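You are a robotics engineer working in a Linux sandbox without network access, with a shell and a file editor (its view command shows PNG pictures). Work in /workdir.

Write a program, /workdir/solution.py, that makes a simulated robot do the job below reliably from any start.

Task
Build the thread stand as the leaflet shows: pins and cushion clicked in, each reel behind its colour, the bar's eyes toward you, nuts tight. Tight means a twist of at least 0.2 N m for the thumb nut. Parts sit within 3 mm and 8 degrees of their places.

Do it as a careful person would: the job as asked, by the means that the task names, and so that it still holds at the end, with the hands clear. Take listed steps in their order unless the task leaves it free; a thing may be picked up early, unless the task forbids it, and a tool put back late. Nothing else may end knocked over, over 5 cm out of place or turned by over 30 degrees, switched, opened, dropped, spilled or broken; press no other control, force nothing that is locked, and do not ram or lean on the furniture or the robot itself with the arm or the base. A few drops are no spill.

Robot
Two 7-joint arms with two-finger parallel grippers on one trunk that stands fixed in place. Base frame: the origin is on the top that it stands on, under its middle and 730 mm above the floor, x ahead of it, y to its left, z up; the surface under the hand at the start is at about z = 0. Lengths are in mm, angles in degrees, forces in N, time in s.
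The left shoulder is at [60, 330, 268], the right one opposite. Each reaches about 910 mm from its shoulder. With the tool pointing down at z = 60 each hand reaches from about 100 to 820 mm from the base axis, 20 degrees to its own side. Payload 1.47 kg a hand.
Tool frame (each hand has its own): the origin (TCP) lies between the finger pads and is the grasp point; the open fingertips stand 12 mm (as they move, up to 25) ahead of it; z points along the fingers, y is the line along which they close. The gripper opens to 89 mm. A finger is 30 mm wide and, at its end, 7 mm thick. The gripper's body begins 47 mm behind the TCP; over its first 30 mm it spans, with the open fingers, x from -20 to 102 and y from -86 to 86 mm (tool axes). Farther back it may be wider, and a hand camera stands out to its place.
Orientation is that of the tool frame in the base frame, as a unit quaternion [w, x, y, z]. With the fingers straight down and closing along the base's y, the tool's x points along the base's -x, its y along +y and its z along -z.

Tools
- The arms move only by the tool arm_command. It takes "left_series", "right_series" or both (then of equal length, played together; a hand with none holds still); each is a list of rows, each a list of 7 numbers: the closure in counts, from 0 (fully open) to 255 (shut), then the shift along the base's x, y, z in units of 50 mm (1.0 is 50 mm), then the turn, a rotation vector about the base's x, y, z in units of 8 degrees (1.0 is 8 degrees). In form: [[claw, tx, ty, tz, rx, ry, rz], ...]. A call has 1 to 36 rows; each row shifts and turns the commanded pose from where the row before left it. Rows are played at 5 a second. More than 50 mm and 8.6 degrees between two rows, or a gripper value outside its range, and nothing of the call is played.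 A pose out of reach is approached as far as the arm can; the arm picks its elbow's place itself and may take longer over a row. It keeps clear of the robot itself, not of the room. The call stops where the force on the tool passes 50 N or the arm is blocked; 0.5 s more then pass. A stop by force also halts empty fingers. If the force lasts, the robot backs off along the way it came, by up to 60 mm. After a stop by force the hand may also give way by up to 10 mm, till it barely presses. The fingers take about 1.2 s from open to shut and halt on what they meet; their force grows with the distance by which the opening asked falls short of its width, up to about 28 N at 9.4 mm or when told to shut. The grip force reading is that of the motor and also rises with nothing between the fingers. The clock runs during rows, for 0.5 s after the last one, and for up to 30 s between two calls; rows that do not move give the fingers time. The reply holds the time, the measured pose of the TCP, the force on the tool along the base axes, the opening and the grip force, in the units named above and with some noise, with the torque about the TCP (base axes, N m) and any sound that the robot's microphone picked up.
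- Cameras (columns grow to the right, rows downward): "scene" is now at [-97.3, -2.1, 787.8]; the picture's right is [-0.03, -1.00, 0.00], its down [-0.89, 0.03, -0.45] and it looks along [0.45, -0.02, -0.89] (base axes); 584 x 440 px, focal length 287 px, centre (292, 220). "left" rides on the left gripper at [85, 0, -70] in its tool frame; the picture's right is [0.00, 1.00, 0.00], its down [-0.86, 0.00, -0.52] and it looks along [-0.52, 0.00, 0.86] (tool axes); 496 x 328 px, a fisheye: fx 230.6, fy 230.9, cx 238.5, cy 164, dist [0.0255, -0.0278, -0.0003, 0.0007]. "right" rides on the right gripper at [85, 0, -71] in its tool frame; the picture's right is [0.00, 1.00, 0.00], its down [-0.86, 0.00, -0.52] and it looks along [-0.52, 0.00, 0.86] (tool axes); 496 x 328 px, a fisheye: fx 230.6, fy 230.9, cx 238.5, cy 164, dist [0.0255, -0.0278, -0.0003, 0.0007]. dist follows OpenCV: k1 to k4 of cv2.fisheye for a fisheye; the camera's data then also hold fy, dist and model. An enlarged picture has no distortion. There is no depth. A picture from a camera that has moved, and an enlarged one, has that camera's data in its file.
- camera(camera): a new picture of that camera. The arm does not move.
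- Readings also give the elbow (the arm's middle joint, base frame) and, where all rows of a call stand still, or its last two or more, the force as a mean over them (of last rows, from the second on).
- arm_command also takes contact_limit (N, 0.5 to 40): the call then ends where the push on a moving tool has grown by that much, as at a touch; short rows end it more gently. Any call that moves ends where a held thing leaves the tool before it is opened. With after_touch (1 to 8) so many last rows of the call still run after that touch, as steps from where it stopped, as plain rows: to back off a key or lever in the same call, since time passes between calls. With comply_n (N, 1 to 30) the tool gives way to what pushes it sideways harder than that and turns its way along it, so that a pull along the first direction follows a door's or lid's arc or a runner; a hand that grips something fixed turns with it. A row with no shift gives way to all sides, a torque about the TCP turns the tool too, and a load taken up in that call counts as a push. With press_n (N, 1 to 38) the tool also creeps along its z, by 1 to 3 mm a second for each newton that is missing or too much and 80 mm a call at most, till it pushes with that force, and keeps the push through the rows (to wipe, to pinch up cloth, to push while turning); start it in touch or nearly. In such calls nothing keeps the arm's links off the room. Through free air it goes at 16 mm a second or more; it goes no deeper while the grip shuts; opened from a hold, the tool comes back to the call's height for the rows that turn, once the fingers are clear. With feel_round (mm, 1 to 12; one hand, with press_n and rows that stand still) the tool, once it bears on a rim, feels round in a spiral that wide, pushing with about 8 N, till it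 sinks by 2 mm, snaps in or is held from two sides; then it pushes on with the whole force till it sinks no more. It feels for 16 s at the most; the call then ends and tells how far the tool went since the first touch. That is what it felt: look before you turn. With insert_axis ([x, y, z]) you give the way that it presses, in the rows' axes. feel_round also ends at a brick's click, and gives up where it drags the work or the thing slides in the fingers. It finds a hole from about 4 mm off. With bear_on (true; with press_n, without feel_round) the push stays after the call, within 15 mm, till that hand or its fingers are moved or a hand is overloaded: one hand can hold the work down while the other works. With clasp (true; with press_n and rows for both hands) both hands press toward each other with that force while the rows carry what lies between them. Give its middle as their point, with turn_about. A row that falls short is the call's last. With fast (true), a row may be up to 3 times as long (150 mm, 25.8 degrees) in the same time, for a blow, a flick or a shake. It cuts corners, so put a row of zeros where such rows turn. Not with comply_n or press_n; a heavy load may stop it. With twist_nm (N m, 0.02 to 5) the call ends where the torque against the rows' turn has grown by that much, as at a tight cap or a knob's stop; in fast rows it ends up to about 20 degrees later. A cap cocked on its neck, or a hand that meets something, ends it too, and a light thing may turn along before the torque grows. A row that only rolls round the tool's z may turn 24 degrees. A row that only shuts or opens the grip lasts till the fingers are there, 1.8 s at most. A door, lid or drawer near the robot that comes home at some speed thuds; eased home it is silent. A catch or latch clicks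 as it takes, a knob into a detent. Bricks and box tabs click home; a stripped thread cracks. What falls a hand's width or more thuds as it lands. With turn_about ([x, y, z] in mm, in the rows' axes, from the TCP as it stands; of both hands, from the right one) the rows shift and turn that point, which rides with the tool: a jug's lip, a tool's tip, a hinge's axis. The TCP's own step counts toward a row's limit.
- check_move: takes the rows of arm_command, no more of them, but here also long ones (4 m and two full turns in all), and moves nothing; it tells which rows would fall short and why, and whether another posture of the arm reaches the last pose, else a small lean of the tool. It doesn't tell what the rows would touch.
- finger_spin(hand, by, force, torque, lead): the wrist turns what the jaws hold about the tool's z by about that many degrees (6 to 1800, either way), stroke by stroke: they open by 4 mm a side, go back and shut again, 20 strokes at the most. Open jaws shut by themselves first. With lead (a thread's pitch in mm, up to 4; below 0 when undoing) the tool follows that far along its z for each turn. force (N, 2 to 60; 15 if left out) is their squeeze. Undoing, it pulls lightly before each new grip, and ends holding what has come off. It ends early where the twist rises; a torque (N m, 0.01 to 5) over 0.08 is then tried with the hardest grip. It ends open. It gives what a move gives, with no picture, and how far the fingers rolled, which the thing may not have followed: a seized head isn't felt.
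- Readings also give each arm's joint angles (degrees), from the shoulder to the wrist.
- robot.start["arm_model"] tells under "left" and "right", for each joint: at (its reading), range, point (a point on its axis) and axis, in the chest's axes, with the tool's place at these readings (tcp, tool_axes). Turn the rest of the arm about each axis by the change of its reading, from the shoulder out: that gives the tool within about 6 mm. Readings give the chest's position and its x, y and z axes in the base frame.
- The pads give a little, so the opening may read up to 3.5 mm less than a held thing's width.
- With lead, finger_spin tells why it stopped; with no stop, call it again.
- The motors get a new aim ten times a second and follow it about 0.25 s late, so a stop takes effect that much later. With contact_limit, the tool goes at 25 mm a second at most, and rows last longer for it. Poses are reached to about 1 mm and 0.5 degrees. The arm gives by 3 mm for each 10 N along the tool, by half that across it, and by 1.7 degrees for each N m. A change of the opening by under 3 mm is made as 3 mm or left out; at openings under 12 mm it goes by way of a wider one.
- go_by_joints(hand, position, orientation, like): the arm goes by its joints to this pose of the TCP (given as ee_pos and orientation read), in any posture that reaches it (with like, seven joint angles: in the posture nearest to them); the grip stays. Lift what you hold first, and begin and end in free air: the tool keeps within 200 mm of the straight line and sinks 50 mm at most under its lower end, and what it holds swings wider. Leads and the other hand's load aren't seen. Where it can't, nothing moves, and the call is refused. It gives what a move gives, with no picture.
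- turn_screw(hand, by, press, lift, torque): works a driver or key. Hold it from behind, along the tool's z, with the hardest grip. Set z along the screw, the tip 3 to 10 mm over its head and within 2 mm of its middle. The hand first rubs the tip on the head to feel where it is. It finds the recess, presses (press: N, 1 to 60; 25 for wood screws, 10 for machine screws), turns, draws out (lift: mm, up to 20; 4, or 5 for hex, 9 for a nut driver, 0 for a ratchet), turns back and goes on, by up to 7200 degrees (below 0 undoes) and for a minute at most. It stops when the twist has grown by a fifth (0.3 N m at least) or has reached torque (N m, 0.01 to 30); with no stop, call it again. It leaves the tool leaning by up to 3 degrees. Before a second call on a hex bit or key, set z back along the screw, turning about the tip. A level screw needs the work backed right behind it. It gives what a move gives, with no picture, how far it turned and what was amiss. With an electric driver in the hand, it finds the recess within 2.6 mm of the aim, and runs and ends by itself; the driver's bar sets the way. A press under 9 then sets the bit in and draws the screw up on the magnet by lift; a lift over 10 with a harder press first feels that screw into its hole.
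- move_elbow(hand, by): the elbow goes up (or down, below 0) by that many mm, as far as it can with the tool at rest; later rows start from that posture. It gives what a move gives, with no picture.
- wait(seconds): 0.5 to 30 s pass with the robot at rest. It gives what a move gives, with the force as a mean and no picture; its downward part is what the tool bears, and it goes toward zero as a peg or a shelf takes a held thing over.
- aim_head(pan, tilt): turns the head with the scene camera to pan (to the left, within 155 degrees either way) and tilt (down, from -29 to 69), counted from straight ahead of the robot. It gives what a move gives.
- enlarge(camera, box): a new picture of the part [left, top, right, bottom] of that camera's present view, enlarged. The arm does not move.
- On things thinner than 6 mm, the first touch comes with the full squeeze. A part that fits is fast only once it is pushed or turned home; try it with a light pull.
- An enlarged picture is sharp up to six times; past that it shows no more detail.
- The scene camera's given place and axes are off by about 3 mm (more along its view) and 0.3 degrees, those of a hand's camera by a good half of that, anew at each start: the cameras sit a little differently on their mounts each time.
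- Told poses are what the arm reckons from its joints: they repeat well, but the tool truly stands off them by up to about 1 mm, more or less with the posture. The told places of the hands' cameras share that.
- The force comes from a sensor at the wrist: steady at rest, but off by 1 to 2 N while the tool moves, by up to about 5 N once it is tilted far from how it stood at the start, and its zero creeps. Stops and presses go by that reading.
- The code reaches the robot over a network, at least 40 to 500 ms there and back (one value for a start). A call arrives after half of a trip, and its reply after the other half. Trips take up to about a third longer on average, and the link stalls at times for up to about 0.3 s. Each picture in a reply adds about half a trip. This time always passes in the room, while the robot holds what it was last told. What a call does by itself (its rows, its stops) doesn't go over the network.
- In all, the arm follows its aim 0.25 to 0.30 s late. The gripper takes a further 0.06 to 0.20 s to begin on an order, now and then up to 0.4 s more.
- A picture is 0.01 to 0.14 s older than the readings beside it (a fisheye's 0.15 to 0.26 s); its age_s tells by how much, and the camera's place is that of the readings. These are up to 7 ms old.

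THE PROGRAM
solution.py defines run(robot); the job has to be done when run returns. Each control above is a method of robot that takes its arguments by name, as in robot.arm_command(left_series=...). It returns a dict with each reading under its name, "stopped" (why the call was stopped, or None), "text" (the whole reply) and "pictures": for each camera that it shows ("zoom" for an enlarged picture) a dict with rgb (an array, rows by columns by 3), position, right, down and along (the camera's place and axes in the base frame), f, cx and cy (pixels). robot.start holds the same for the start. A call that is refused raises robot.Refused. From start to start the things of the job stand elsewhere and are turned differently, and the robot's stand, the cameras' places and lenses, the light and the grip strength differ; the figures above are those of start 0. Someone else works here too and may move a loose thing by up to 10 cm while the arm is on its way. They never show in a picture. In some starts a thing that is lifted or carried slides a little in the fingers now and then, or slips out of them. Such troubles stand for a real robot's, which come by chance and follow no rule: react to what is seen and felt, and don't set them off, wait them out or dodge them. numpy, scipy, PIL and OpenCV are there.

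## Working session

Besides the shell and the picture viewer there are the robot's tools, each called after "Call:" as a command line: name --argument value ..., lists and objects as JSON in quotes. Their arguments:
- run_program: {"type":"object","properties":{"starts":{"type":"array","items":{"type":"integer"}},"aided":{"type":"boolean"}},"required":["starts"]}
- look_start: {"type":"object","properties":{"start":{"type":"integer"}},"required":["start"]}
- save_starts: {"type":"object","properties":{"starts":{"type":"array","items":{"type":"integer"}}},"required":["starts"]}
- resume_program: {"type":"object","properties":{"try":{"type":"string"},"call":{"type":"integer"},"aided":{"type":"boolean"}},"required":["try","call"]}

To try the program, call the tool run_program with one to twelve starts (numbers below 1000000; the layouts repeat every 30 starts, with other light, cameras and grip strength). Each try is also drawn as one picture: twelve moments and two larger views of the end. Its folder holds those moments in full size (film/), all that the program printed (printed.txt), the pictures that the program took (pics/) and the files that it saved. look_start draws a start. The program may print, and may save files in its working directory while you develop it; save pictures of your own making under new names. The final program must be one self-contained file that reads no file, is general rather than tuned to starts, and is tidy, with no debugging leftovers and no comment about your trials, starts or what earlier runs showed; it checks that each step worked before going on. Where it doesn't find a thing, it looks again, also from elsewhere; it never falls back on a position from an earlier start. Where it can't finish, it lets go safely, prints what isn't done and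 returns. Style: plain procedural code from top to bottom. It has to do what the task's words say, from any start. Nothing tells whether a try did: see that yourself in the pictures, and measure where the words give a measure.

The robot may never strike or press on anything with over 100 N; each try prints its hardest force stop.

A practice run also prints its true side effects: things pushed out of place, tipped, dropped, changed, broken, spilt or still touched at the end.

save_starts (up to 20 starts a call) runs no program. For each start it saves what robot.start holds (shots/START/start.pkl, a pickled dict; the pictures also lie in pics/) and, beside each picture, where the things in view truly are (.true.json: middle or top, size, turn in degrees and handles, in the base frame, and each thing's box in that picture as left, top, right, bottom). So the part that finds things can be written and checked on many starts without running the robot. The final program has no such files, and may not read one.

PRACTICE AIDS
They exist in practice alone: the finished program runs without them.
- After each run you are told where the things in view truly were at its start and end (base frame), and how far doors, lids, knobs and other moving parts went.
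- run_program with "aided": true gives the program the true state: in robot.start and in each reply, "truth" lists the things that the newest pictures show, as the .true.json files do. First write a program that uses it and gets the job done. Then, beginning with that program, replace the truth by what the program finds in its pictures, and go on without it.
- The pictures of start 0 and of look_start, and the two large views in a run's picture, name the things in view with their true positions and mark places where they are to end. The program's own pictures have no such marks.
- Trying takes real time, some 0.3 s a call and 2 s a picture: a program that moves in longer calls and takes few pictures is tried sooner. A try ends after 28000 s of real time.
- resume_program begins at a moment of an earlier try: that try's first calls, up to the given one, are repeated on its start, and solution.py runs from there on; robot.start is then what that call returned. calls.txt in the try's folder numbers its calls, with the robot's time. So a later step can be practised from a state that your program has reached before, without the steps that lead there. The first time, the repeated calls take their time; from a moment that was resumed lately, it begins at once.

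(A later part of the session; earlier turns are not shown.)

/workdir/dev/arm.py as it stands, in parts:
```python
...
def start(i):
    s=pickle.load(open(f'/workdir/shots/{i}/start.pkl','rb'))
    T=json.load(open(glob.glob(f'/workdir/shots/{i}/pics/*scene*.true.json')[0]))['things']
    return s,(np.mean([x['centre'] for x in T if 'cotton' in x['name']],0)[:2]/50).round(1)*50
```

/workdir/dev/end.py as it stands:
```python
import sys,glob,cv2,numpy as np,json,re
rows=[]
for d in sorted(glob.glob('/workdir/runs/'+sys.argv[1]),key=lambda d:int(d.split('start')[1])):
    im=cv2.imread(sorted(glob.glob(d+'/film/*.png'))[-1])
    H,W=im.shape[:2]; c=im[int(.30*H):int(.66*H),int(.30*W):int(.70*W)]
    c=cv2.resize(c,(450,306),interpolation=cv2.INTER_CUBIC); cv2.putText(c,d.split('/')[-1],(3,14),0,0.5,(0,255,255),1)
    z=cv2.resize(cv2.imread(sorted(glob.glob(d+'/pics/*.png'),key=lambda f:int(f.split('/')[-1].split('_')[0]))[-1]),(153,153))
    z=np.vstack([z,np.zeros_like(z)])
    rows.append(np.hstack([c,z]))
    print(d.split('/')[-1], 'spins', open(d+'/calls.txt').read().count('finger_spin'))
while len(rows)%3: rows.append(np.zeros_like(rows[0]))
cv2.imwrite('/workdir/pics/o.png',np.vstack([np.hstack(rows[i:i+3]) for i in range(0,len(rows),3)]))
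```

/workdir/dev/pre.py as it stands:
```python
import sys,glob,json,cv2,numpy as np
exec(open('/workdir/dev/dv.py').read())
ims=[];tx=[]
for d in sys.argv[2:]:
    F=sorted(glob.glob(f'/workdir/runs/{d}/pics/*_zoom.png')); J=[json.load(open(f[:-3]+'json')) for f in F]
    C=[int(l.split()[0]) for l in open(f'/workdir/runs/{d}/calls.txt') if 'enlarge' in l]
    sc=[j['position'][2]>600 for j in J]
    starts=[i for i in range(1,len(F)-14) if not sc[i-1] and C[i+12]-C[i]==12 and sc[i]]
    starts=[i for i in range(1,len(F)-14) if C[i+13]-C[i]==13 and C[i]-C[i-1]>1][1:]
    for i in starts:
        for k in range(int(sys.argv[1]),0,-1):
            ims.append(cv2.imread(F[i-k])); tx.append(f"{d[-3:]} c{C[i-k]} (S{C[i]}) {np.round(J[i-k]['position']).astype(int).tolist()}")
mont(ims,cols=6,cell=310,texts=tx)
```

Call:
resume_program --try "044_start524" --call 450

```text
start 524: the program ran to its end; ended at 1311 s after 2 calls; force stops 0; side effects: none; picture: runs/045_start524/film.png
truly, at the start (base frame, mm): thread stand base middle [248.0, 16.0, 64.0], turned 160.0 degrees; cotton reel middle [275.0, 223.0, 30.0], turned 0.0 degrees; cotton reel middle [215.0, 287.0, 30.0], turned 0.0 degrees; cotton reel middle [335.0, 223.0, 30.0], turned 0.0 degrees; cotton reel middle [215.0, 223.0, 30.0], turned 0.0 degrees; cotton reel middle [335.0, 287.0, 30.0], turned 0.0 degrees; cotton reel middle [275.0, 287.0, 30.0], turned 0.0 degrees; thimble middle [337.0, -405.0, 11.0], turned 17.0 degrees; guide bar middle [305.0, -220.0, 20.0], turned 0.0 degrees; reel pin middle [200.0, -265.0, 45.0], turned 0.0 degrees; reel pin middle [200.0, -310.0, 45.0], turned 0.0 degrees; reel pin middle [235.0, -265.0, 45.0], turned 0.0 degrees; reel pin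 middle [235.0, -310.0, 45.0], turned 0.0 degrees; reel pin middle [270.0, -265.0, 45.0], turned 0.0 degrees; reel pin middle [270.0, -310.0, 45.0], turned 0.0 degrees; pin cushion middle [319.0, -288.0, 30.0], turned 0.0 degrees
truly, at the end (base frame, mm): thread stand base middle [240.0, 1.0, 64.0], turned -92.0 degrees; cotton reel middle [213.0, 109.0, 43.0], turned -107.0 degrees; cotton reel middle [212.0, 66.0, 43.0], turned -77.0 degrees; cotton reel middle [210.0, 24.0, 43.0], turned -44.0 degrees; cotton reel middle [209.0, -20.0, 43.0], turned -68.0 degrees; cotton reel middle [207.0, -63.0, 43.0], turned -91.0 degrees; cotton reel middle [207.0, -106.0, 43.0], turned -60.0 degrees; thimble middle [280.0, -46.0, 27.0], turned 83.0 degrees; guide bar middle [278.0, 0.0, 111.0], turned -92.0 degrees; reel pin middle [213.0, 109.0, 42.0], turned 75.0 degrees; reel pin middle [212.0, 66.0, 42.0], turned -12.0 degrees; reel pin middle [210.0, 23.0, 42.0], turned -58.0 degrees; reel pin middle [209.0, -20.0, 42.0], turned -30.0 degrees; reel pin middle [206.0, -106.0, 42.0], turned 41.0 degrees; reel pin middle [208.0, -63.0, 42.0], turned -5.0 degrees; pin cushion middle [283.0, 39.0, 27.0], turned 30.0 degrees
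elbow: [-64.9, 309.1, 537.0]
right_ee_pos: [279.0, -114.9, 142.3]
right_orientation: [-0.003, -0.521, 0.853, 0.005]
right_contact_force: [0.0, 0.2, 0.0]
right_mean force: [-0.14, 0.24, -0.05]
right_moment: [-0.02, -0.02, 0.02]
right_finger_gap: 38.0
right_grip_force: 0.0
right_joint angles: [0.5, -33.9, 43.6, 154.8, 28.7, 55.0, 138.5]
right_elbow: [-71.9, -295.1, 532.0]
chest position: [-0.1, -0.0, 267.9]
chest axes: [[1.0, 0.0, 0.0], [0.0, 1.0, 0.0], [0.0, 0.0, 1.0]]
head pan, tilt: [-9.1, 64.6]
fingers rolled: 140.0
strokes: 3
stopped: it turns too hard, or the strokes
STOPPED the twist at the wrist rose to the torque asked for
time_s: 1298.9
left_ee_pos: [330.0, 454.5, 230.4]
left_orientation: [-0.001, -0.707, 0.708, 0.001]
left_contact_force: [0.5, 0.0, -0.2]
left_mean force: [0.53, -0.11, -0.34]
left_moment: [0.02, 0.09, -0.02]
left_finger_gap: 42.9
left_grip_force: 0.2
left_joint angles: [-13.5, -35.3, -9.7, 147.5, -6.1, 67.6, -109.1]
left_elbow: [-64.9, 309.1, 537.0]
right_ee_pos: [279.1, -114.7, 142.4]
right_orientation: [-0.001, -0.443, 0.896, 0.002]
right_contact_force: [-0.1, 0.2, 0.0]
right_mean force: [-0.26, 0.3, -0.13]
right_moment: [0.0, -0.04, 0.01]
right_finger_gap: 38.0
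right_grip_force: 0.0
right_joint angles: [-1.4, -35.2, 45.6, 154.8, 30.3, 55.5, 147.6]
right_elbow: [-78.2, -288.9, 529.0]
chest position: [-0.1, -0.0, 267.9]
chest axes: [[1.0, 0.0, 0.0], [0.0, 1.0, 0.0], [0.0, 0.0, 1.0]]
head pan, tilt: [-9.1, 64.6]
fingers rolled: 7.0
strokes: 2
stopped: the twist at the wrist rose to the to
STOPPED the twist at the wrist rose to the torque asked for
time_s: 1311.2
left_ee_pos: [330.0, 454.5, 230.4]
left_orientation: [-0.001, -0.707, 0.708, 0.001]
left_contact_force: [0.6, -0.2, -0.3]
left_mean force: [0.52, -0.12, -0.35]
left_moment: [0.04, 0.11, -0.02]
left_finger_gap: 42.9
left_grip_force: 0.1
left_joint angles: [-13.5, -35.3, -9.7, 147.5, -6.1, 67.6, -109.1]
left_elbow: [-64.9, 309.1, 537.0]
right_ee_pos: [278.6, -114.6, 142.4]
right_orientation: [-0.001, -0.415, 0.91, 0.0]
right_contact_force: [-0.1, 0.2, -0.3]
right_mean force: [-0.21, 0.37, -0.21]
right_moment: [-0.02, -0.03, 0.02]
right_finger_gap: 38.0
right_grip_force: 0.1
right_joint angles: [-2.1, -35.8, 46.5, 154.7, 30.8, 55.9, 150.9]
right_elbow: [-80.0, -286.8, 527.2]
chest position: [-0.1, -0.0, 267.9]
chest axes: [[1.0, 0.0, 0.0], [0.0, 1.0, 0.0], [0.0, 0.0, 1.0]]
head pan, tilt: [-9.1, 64.6]
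fingers rolled: 1.0
strokes: 2
stopped: the twist at the wrist rose to the
```

```bash
cd /workdir && cp clean_044.py solution.py
```

```text
(no output)
```

```bash
cd /workdir && cmp clean_044.py solution.py && cmp runs/044_start522/solution.py solution.py && echo same
```

```text
same
```

Call:
run_program --starts '[534,535,536,537,538,539]'

```text
start 534: the program ran to its end; ended at 1378 s after 509 calls; force stops 0; side effects: none; picture: runs/046_start534/film.png
truly, at the start (base frame, mm): thread stand base middle [284.0, -83.0, 64.0], turned -20.0 degrees; cotton reel middle [325.0, 173.0, 30.0], turned 0.0 degrees; cotton reel middle [265.0, 237.0, 30.0], turned 0.0 degrees; cotton reel middle [385.0, 173.0, 30.0], turned 0.0 degrees; cotton reel middle [265.0, 173.0, 30.0], turned 0.0 degrees; cotton reel middle [385.0, 237.0, 30.0], turned 0.0 degrees; cotton reel middle [325.0, 237.0, 30.0], turned 0.0 degrees; thimble middle [364.0, -432.0, 9.0], turned 1.0 degrees; guide bar middle [355.0, -270.0, 20.0], turned 0.0 degrees; reel pin middle [250.0, -315.0, 45.0], turned 0.0 degrees; reel pin middle [250.0, -360.0, 45.0], turned 0.0 degrees; reel pin middle [285.0, -315.0, 45.0], turned 0.0 degrees; reel pin middle [285.0, -360.0, 45.0], turned 0.0 degrees; reel pin middle [320.0, -315.0, 45.0], turned 0.0 degrees; reel pin middle [320.0, -360.0, 45.0], turned 0.0 degrees; pin cushion middle [369.0, -338.0, 30.0], turned 0.0 degrees
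truly, at the end (base frame, mm): thread stand base middle [273.0, -40.0, 64.0], turned -88.0 degrees; cotton reel middle [241.0, 67.0, 43.0], turned -101.0 degrees; cotton reel middle [242.0, 23.0, 43.0], turned -43.0 degrees; cotton reel middle [242.0, -19.0, 43.0], turned -53.0 degrees; cotton reel middle [243.0, -62.0, 43.0], turned -68.0 degrees; cotton reel middle [245.0, -104.0, 43.0], turned -78.0 degrees; cotton reel middle [246.0, -148.0, 43.0], turned -53.0 degrees; thimble middle [317.0, -84.0, 27.0], turned 51.0 degrees; guide bar middle [311.0, -38.0, 111.0], turned -89.0 degrees; reel pin middle [240.0, 67.0, 42.0], turned 170.0 degrees; reel pin middle [241.0, 24.0, 42.0], turned -26.0 degrees; reel pin middle [244.0, -62.0, 42.0], turned 62.0 degrees; reel pin middle [242.0, -19.0, 42.0], turned 107.0 degrees; reel pin middle [246.0, -148.0, 42.0], turned 80.0 degrees; reel pin middle [245.0, -105.0, 42.0], turned 96.0 degrees; pin cushion middle [314.0, 2.0, 27.0], turned 50.0 degrees
The thread stand is built.

start 535: the program ran to its end; ended at 1161 s after 446 calls; force stops 0; side effects: none; picture: runs/046_start535/film.png
truly, at the start (base frame, mm): thread stand base middle [336.0, -29.0, 64.0], turned -153.0 degrees; cotton reel middle [375.0, 223.0, 30.0], turned 0.0 degrees; cotton reel middle [315.0, 287.0, 30.0], turned 0.0 degrees; cotton reel middle [435.0, 223.0, 30.0], turned 0.0 degrees; cotton reel middle [315.0, 223.0, 30.0], turned 0.0 degrees; cotton reel middle [435.0, 287.0, 30.0], turned 0.0 degrees; cotton reel middle [375.0, 287.0, 30.0], turned 0.0 degrees; thimble middle [369.0, -392.0, 11.0], turned -84.0 degrees; guide bar middle [405.0, -220.0, 20.0], turned 0.0 degrees; reel pin middle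 [300.0, -265.0, 45.0], turned 0.0 degrees; reel pin middle [300.0, -310.0, 45.0], turned 0.0 degrees; reel pin middle [335.0, -265.0, 45.0], turned 0.0 degrees; reel pin middle [335.0, -310.0, 45.0], turned 0.0 degrees; reel pin middle [370.0, -265.0, 45.0], turned 0.0 degrees; reel pin middle [370.0, -310.0, 45.0], turned 0.0 degrees; pin cushion middle [419.0, -288.0, 30.0], turned 0.0 degrees
truly, at the end (base frame, mm): thread stand base middle [239.0, -7.0, 64.0], turned -92.0 degrees; cotton reel middle [212.0, 100.0, 43.0], turned -99.0 degrees; cotton reel middle [212.0, 58.0, 43.0], turned -59.0 degrees; cotton reel middle [211.0, 14.0, 43.0], turned -59.0 degrees; cotton reel middle [209.0, -28.0, 43.0], turned -77.0 degrees; cotton reel middle [207.0, -71.0, 43.0], turned -90.0 degrees; cotton reel middle [207.0, -115.0, 43.0], turned -115.0 degrees; thimble middle [280.0, -53.0, 27.0], turned -24.0 degrees; guide bar middle [278.0, -8.0, 111.0], turned -92.0 degrees; reel pin middle [211.0, 58.0, 42.0], turned 91.0 degrees; reel pin middle [213.0, 101.0, 42.0], turned 5.0 degrees; reel pin middle [209.0, -28.0, 42.0], turned 67.0 degrees; reel pin middle [210.0, 15.0, 42.0], turned 101.0 degrees; reel pin middle [208.0, -71.0, 42.0], turned 101.0 degrees; reel pin middle [206.0, -114.0, 42.0], turned 64.0 degrees; pin cushion middle [283.0, 31.0, 27.0], turned 29.0 degrees
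The thread stand is built.

start 536: the program ran to its end; ended at 1358 s after 463 calls; force stops 0; side effects: none; picture: runs/046_start536/film.png
truly, at the start (base frame, mm): thread stand base middle [343.0, -3.0, 64.0], turned -126.0 degrees; cotton reel middle [375.0, 223.0, 30.0], turned 0.0 degrees; cotton reel middle [315.0, 287.0, 30.0], turned 0.0 degrees; cotton reel middle [435.0, 223.0, 30.0], turned 0.0 degrees; cotton reel middle [315.0, 223.0, 30.0], turned 0.0 degrees; cotton reel middle [435.0, 287.0, 30.0], turned 0.0 degrees; cotton reel middle [375.0, 287.0, 30.0], turned 0.0 degrees; thimble middle [433.0, -377.0, 11.0], turned -152.0 degrees; guide bar middle [405.0, -220.0, 20.0], turned 0.0 degrees; reel pin middle [300.0, -265.0, 45.0], turned 0.0 degrees; reel pin middle [300.0, -310.0, 45.0], turned 0.0 degrees; reel pin middle [335.0, -265.0, 45.0], turned 0.0 degrees; reel pin middle [335.0, -310.0, 45.0], turned 0.0 degrees; reel pin middle [370.0, -265.0, 45.0], turned 0.0 degrees; reel pin middle [370.0, -310.0, 45.0], turned 0.0 degrees; pin cushion middle [419.0, -288.0, 30.0], turned 0.0 degrees
truly, at the end (base frame, mm): thread stand base middle [240.0, 1.0, 64.0], turned -92.0 degrees; cotton reel middle [213.0, 109.0, 43.0], turned -108.0 degrees; cotton reel middle [213.0, 66.0, 43.0], turned -54.0 degrees; cotton reel middle [210.0, 23.0, 43.0], turned -60.0 degrees; cotton reel middle [209.0, -21.0, 43.0], turned -77.0 degrees; cotton reel middle [209.0, -63.0, 43.0], turned -90.0 degrees; cotton reel middle [206.0, -107.0, 43.0], turned -126.0 degrees; thimble middle [280.0, -46.0, 27.0], turned -93.0 degrees; guide bar middle [278.0, 0.0, 111.0], turned -92.0 degrees; reel pin middle [212.0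, 66.0, 42.0], turned 103.0 degrees; reel pin middle [213.0, 109.0, 42.0], turned 127.0 degrees; reel pin middle [209.0, -20.0, 42.0], turned 102.0 degrees; reel pin middle [211.0, 23.0, 42.0], turned 97.0 degrees; reel pin middle [206.0, -106.0, 42.0], turned 44.0 degrees; reel pin middle [208.0, -63.0, 42.0], turned 6.0 degrees; pin cushion middle [283.0, 39.0, 27.0], turned 30.0 degrees
The thread stand is built.

start 537: the program ran to its end; ended at 1315 s after 503 calls; force stops 0; side effects: none; picture: runs/046_start537/film.png
truly, at the start (base frame, mm): thread stand base middle [315.0, -10.0, 64.0], turned -159.0 degrees; cotton reel middle [326.0, 170.0, 30.0], turned 3.0 degrees; cotton reel middle [263.0, 231.0, 30.0], turned 3.0 degrees; cotton reel middle [386.0, 173.0, 30.0], turned 3.0 degrees; cotton reel middle [266.0, 167.0, 30.0], turned 3.0 degrees; cotton reel middle [382.0, 237.0, 30.0], turned 3.0 degrees; cotton reel middle [323.0, 234.0, 30.0], turned 3.0 degrees; thimble middle [426.0, -439.0, 11.0], turned 167.0 degrees; guide bar middle [355.0, -270.0, 20.0], turned 0.0 degrees; reel pin middle [250.0, -315.0, 45.0], turned 0.0 degrees; reel pin middle [250.0, -360.0, 45.0], turned 0.0 degrees; reel pin middle [285.0, -315.0, 45.0], turned 0.0 degrees; reel pin middle [285.0, -360.0, 45.0], turned 0.0 degrees; reel pin middle [320.0, -315.0, 45.0], turned 0.0 degrees; reel pin middle [320.0, -360.0, 45.0], turned 0.0 degrees; pin cushion middle [369.0, -338.0, 30.0], turned 0.0 degrees
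truly, at the end (base frame, mm): thread stand base middle [278.0, -49.0, 64.0], turned -93.0 degrees; cotton reel middle [253.0, 60.0, 43.0], turned -96.0 degrees; cotton reel middle [251.0, 17.0, 43.0], turned -50.0 degrees; cotton reel middle [249.0, -27.0, 43.0], turned -57.0 degrees; cotton reel middle [247.0, -70.0, 43.0], turned -69.0 degrees; cotton reel middle [246.0, -113.0, 43.0], turned -60.0 degrees; cotton reel middle [243.0, -156.0, 43.0], turned -45.0 degrees; thimble middle [319.0, -96.0, 27.0], turned -132.0 degrees; guide bar middle [316.0, -51.0, 111.0], turned -93.0 degrees; reel pin middle [253.0, 59.0, 42.0], turned 155.0 degrees; reel pin middle [251.0, 17.0, 42.0], turned -49.0 degrees; reel pin middle [249.0, -26.0, 42.0], turned 6.0 degrees; reel pin middle [247.0, -69.0, 42.0], turned 38.0 degrees; reel pin middle [245.0, -112.0, 42.0], turned 89.0 degrees; reel pin middle [243.0, -155.0, 42.0], turned 99.0 degrees; pin cushion middle [322.0, -11.0, 27.0], turned 44.0 degrees
The thread stand is built.

start 538: the program ran to its end; ended at 1284 s after 472 calls; force stops 0; side effects: none; picture: runs/046_start538/film.png
truly, at the start (base frame, mm): thread stand base middle [364.0, 155.0, 64.0], turned 17.0 degrees; cotton reel middle [375.0, 323.0, 30.0], turned 0.0 degrees; cotton reel middle [315.0, 387.0, 30.0], turned 0.0 degrees; cotton reel middle [435.0, 323.0, 30.0], turned 0.0 degrees; cotton reel middle [315.0, 323.0, 30.0], turned 0.0 degrees; cotton reel middle [435.0, 387.0, 30.0], turned 0.0 degrees; cotton reel middle [375.0, 387.0, 30.0], turned 0.0 degrees; thimble middle [375.0, -291.0, 11.0], turned -98.0 degrees; guide bar middle [405.0, -120.0, 20.0], turned 0.0 degrees; reel pin middle [300.0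, -165.0, 45.0], turned 0.0 degrees; reel pin middle [300.0, -210.0, 45.0], turned 0.0 degrees; reel pin middle [335.0, -165.0, 45.0], turned 0.0 degrees; reel pin middle [335.0, -210.0, 45.0], turned 0.0 degrees; reel pin middle [370.0, -165.0, 45.0], turned 0.0 degrees; reel pin middle [370.0, -210.0, 45.0], turned 0.0 degrees; pin cushion middle [419.0, -188.0, 30.0], turned 0.0 degrees
truly, at the end (base frame, mm): thread stand base middle [316.0, 78.0, 64.0], turned -88.0 degrees; cotton reel middle [283.0, 184.0, 43.0], turned -120.0 degrees; cotton reel middle [285.0, 142.0, 43.0], turned -81.0 degrees; cotton reel middle [286.0, 99.0, 43.0], turned -72.0 degrees; cotton reel middle [288.0, 56.0, 43.0], turned -96.0 degrees; cotton reel middle [289.0, 13.0, 43.0], turned -106.0 degrees; cotton reel middle [290.0, -30.0, 43.0], turned -88.0 degrees; thimble middle [360.0, 35.0, 27.0], turned -56.0 degrees; guide bar middle [354.0, 80.0, 111.0], turned -88.0 degrees; reel pin middle [284.0, 142.0, 42.0], turned 96.0 degrees; reel pin middle [283.0, 185.0, 42.0], turned 50.0 degrees; reel pin middle [286.0, 99.0, 42.0], turned 14.0 degrees; reel pin middle [287.0, 56.0, 42.0], turned 36.0 degrees; reel pin middle [290.0, -30.0, 42.0], turned 77.0 degrees; reel pin middle [289.0, 13.0, 42.0], turned 1.0 degrees; pin cushion middle [357.0, 120.0, 27.0], turned 23.0 degrees
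The thread stand is built.

start 539: the program ran to its end; ended at 1416 s after 462 calls; force stops 0; side effects: none; picture: runs/046_start539/film.png
truly, at the start (base frame, mm): thread stand base middle [324.0, -62.0, 64.0], turned 156.0 degrees; cotton reel middle [375.0, 173.0, 30.0], turned 0.0 degrees; cotton reel middle [315.0, 237.0, 30.0], turned 0.0 degrees; cotton reel middle [447.0, 173.0, 30.0], turned 69.0 degrees; cotton reel middle [315.0, 173.0, 30.0], turned 0.0 degrees; cotton reel middle [435.0, 237.0, 30.0], turned 0.0 degrees; cotton reel middle [375.0, 237.0, 30.0], turned 0.0 degrees; thimble middle [409.0, -418.0, 11.0], turned 46.0 degrees; guide bar middle [405.0, -270.0, 20.0], turned 0.0 degrees; reel pin middle [300.0, -315.0, 45.0], turned 0.0 degrees; reel pin middle [300.0, -360.0, 45.0], turned 0.0 degrees; reel pin middle [335.0, -315.0, 45.0], turned 0.0 degrees; reel pin middle [335.0, -360.0, 45.0], turned 0.0 degrees; reel pin middle [370.0, -315.0, 45.0], turned 0.0 degrees; reel pin middle [370.0, -360.0, 45.0], turned 0.0 degrees; pin cushion middle [419.0, -338.0, 30.0], turned 0.0 degrees
truly, at the end (base frame, mm): thread stand base middle [278.0, -45.0, 64.0], turned -92.0 degrees; cotton reel middle [251.0, 63.0, 43.0], turned -108.0 degrees; cotton reel middle [250.0, 20.0, 43.0], turned -53.0 degrees; cotton reel middle [250.0, -23.0, 43.0], turned 0.0 degrees; cotton reel middle [247.0, -66.0, 43.0], turned -68.0 degrees; cotton reel middle [246.0, -109.0, 43.0], turned -84.0 degrees; cotton reel middle [245.0, -152.0, 43.0], turned -66.0 degrees; thimble middle [319.0, -92.0, 27.0], turned 106.0 degrees; guide bar middle [316.0, -46.0, 111.0], turned -92.0 degrees; reel pin middle [251.0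, 63.0, 42.0], turned 106.0 degrees; reel pin middle [250.0, 20.0, 42.0], turned 72.0 degrees; reel pin middle [249.0, -23.0, 42.0], turned 96.0 degrees; reel pin middle [247.0, -66.0, 42.0], turned 36.0 degrees; reel pin middle [246.0, -109.0, 42.0], turned 89.0 degrees; reel pin middle [244.0, -151.0, 42.0], turned 100.0 degrees; pin cushion middle [321.0, -6.0, 27.0], turned 44.0 degrees
The thread stand is built.
```

```bash
cd /workdir && python dev/pre.py 2 $(cd runs; ls -d 046_start*) && cp pics/o.png pics/pre46.png; python dev/end.py '046*' && cp pics/o.png pics/end46.png; python - <<'E'
import glob,re
for d in sorted(glob.glob('/workdir/runs/046_start*')):
    L=[l.split() for l in open(d+'/calls.txt')]
    s=''.join('e' if x[3]=='enlarge' else '.' for x in L)
    S=[m.start()+1 for m in re.finditer('e{8,}',s)]
    print(d[-3:],S)
    for c in S[1:]: print('   ',' '.join(f"{x[0]}:{x[3][:3]}({x[1]})" for x in L[c-16:c]))
E
```

```text
046_start534 spins 6
046_start535 spins 6
046_start536 spins 6
046_start537 spins 6
046_start538 spins 6
046_start539 spins 6
534 [60, 335, 445]
    320:arm(653.2) 321:arm(654.5) 322:arm(659.4) 323:arm(661.1) 324:arm(662.7) 325:enl(662.9) 326:arm(664.8) 327:go_(667.9) 328:arm(669.4) 329:go_(672.5) 330:arm(679.0) 331:enl(679.2) 332:go_(685.4) 333:arm(687.3) 334:go_(690.0) 335:enl(690.2)
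    430:enl(920.3) 431:arm(922.9) 432:arm(926.3) 433:arm(928.6) 434:arm(931.2) 435:arm(932.5) 436:enl(932.7) 437:arm(934.2) 438:arm(935.8) 439:go_(938.3) 440:arm(944.8) 441:enl(945.0) 442:go_(951.6) 443:arm(953.5) 444:go_(957.3) 445:enl(957.5)
535 [58]
536 [61]
537 [54, 308]
    293:arm(589.4) 294:go_(591.9) 295:arm(598.0) 296:enl(598.1) 297:arm(599.9) 298:arm(601.1) 299:arm(602.4) 300:arm(605.0) 301:arm(606.8) 302:arm(608.4) 303:arm(610.3) 304:go_(611.7) 305:enl(611.8) 306:go_(614.8) 307:go_(616.0) 308:enl(616.1)
538 [69]
539 [70]
```

View /workdir/pics/end46.png

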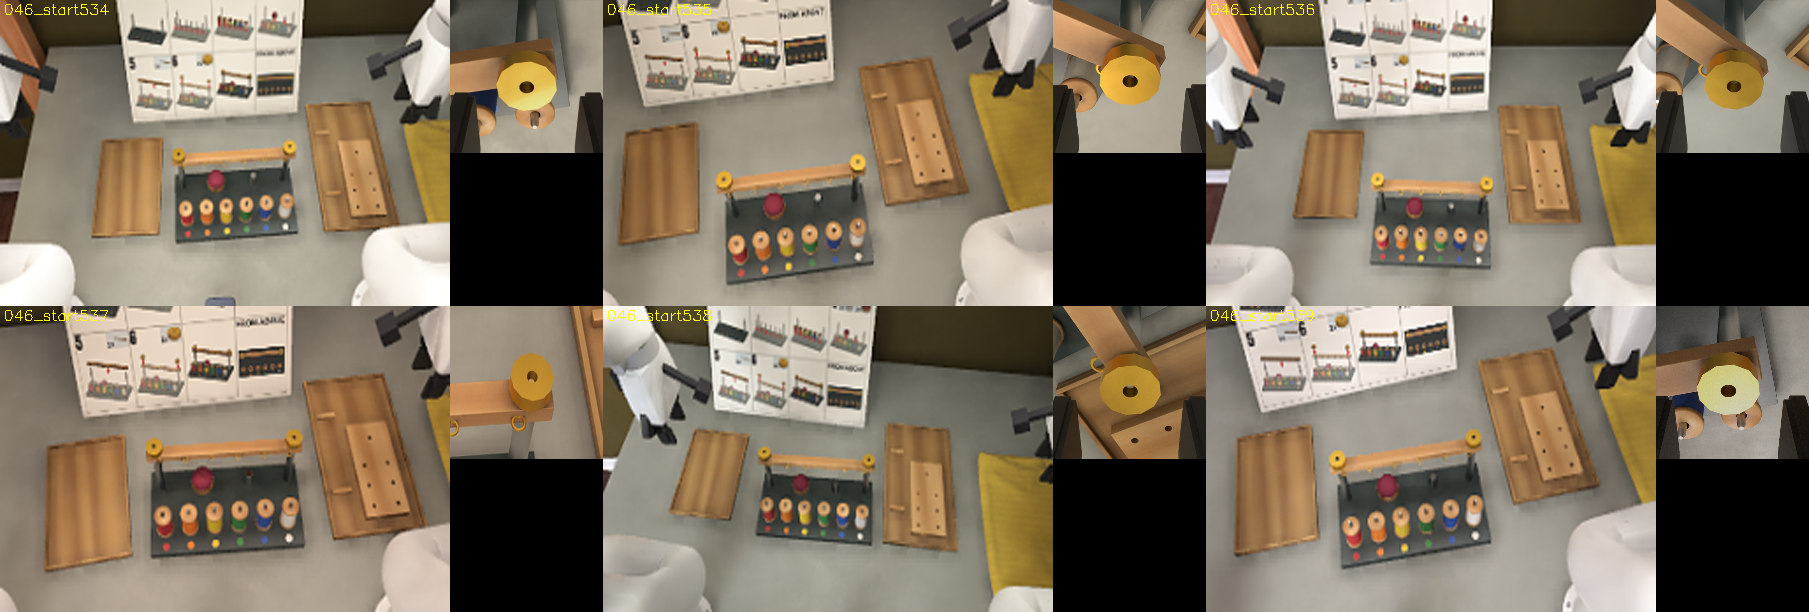

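View /workdir/pics/pre46.png

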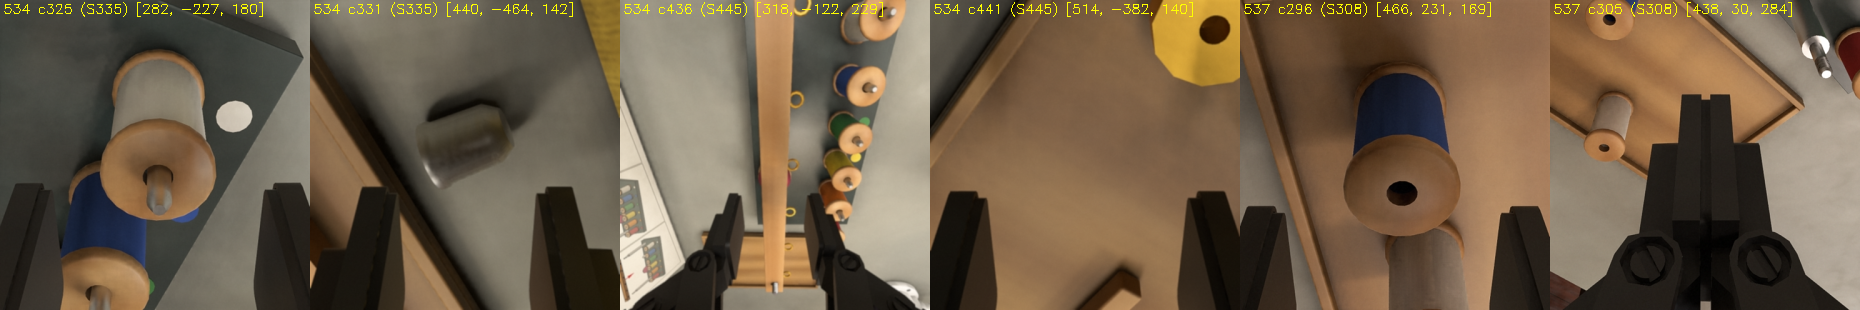

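```bash
cd /workdir && cmp solution.py runs/046_start539/solution.py && echo "same as tested" && python -m pyflakes solution.py; grep -nE "open\(|pickle|imread|imwrite|truth|\.save|np\.load|trial|practice|debug|TODO" solution.py; grep -nE "^import|^from|print\(" solution.py; sed -n 1,22p solution.py
```

```text
same as tested
6:import cv2
7:import numpy as np
8:from scipy.optimize import least_squares, linear_sum_assignment
9:from scipy.spatial.transform import Rotation
1631:        print('The robot refused a call:', refusal)
1634:    print('Not done: ' + ', '.join(missing) if missing else 'The thread stand is built.')
"""Build the thread stand: base facing the robot, pins, reels, thimble, cushion, bar, nuts.

Lengths are in mm and angles in degrees. Things are found by laying the outline of their known
shape over the edges in a picture: roughly in the scene camera, then closely in a hand camera.
"""
import cv2
import numpy as np
from scipy.optimize import least_squares, linear_sum_assignment
from scipy.spatial.transform import Rotation

UP = np.array([0.0, 0.0, 1.0])
LEVEL = np.eye(3)
SIDE = {'left': 1, 'right': -1}
OTHER = {'left': 'right', 'right': 'left'}
TIP = 24.7           # from the TCP to the fingertips
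WRIST = 240.0        # from the TCP back to the wrist
FOLDED = 232.0       # how near to its shoulder the wrist of a low hand can come
TRAVEL = 205.0       # TCP height that clears the posts and keeps the wrist under the wall cabinet
COLUMNS = [(0, 0, 40), (60, 330, 70), (60, -330, 70)]    # the robot's mast and shoulders: x, y, radius
TABLE = (70, -520), (590, 520)    # the part of the table where things are looked for
RIM = 12.0           # the height of a tray's rim
MEETING = np.array([330.0, 0.0, 265.0])    # where one hand passes a part to the other
python3.13: No module named pyflakes
```

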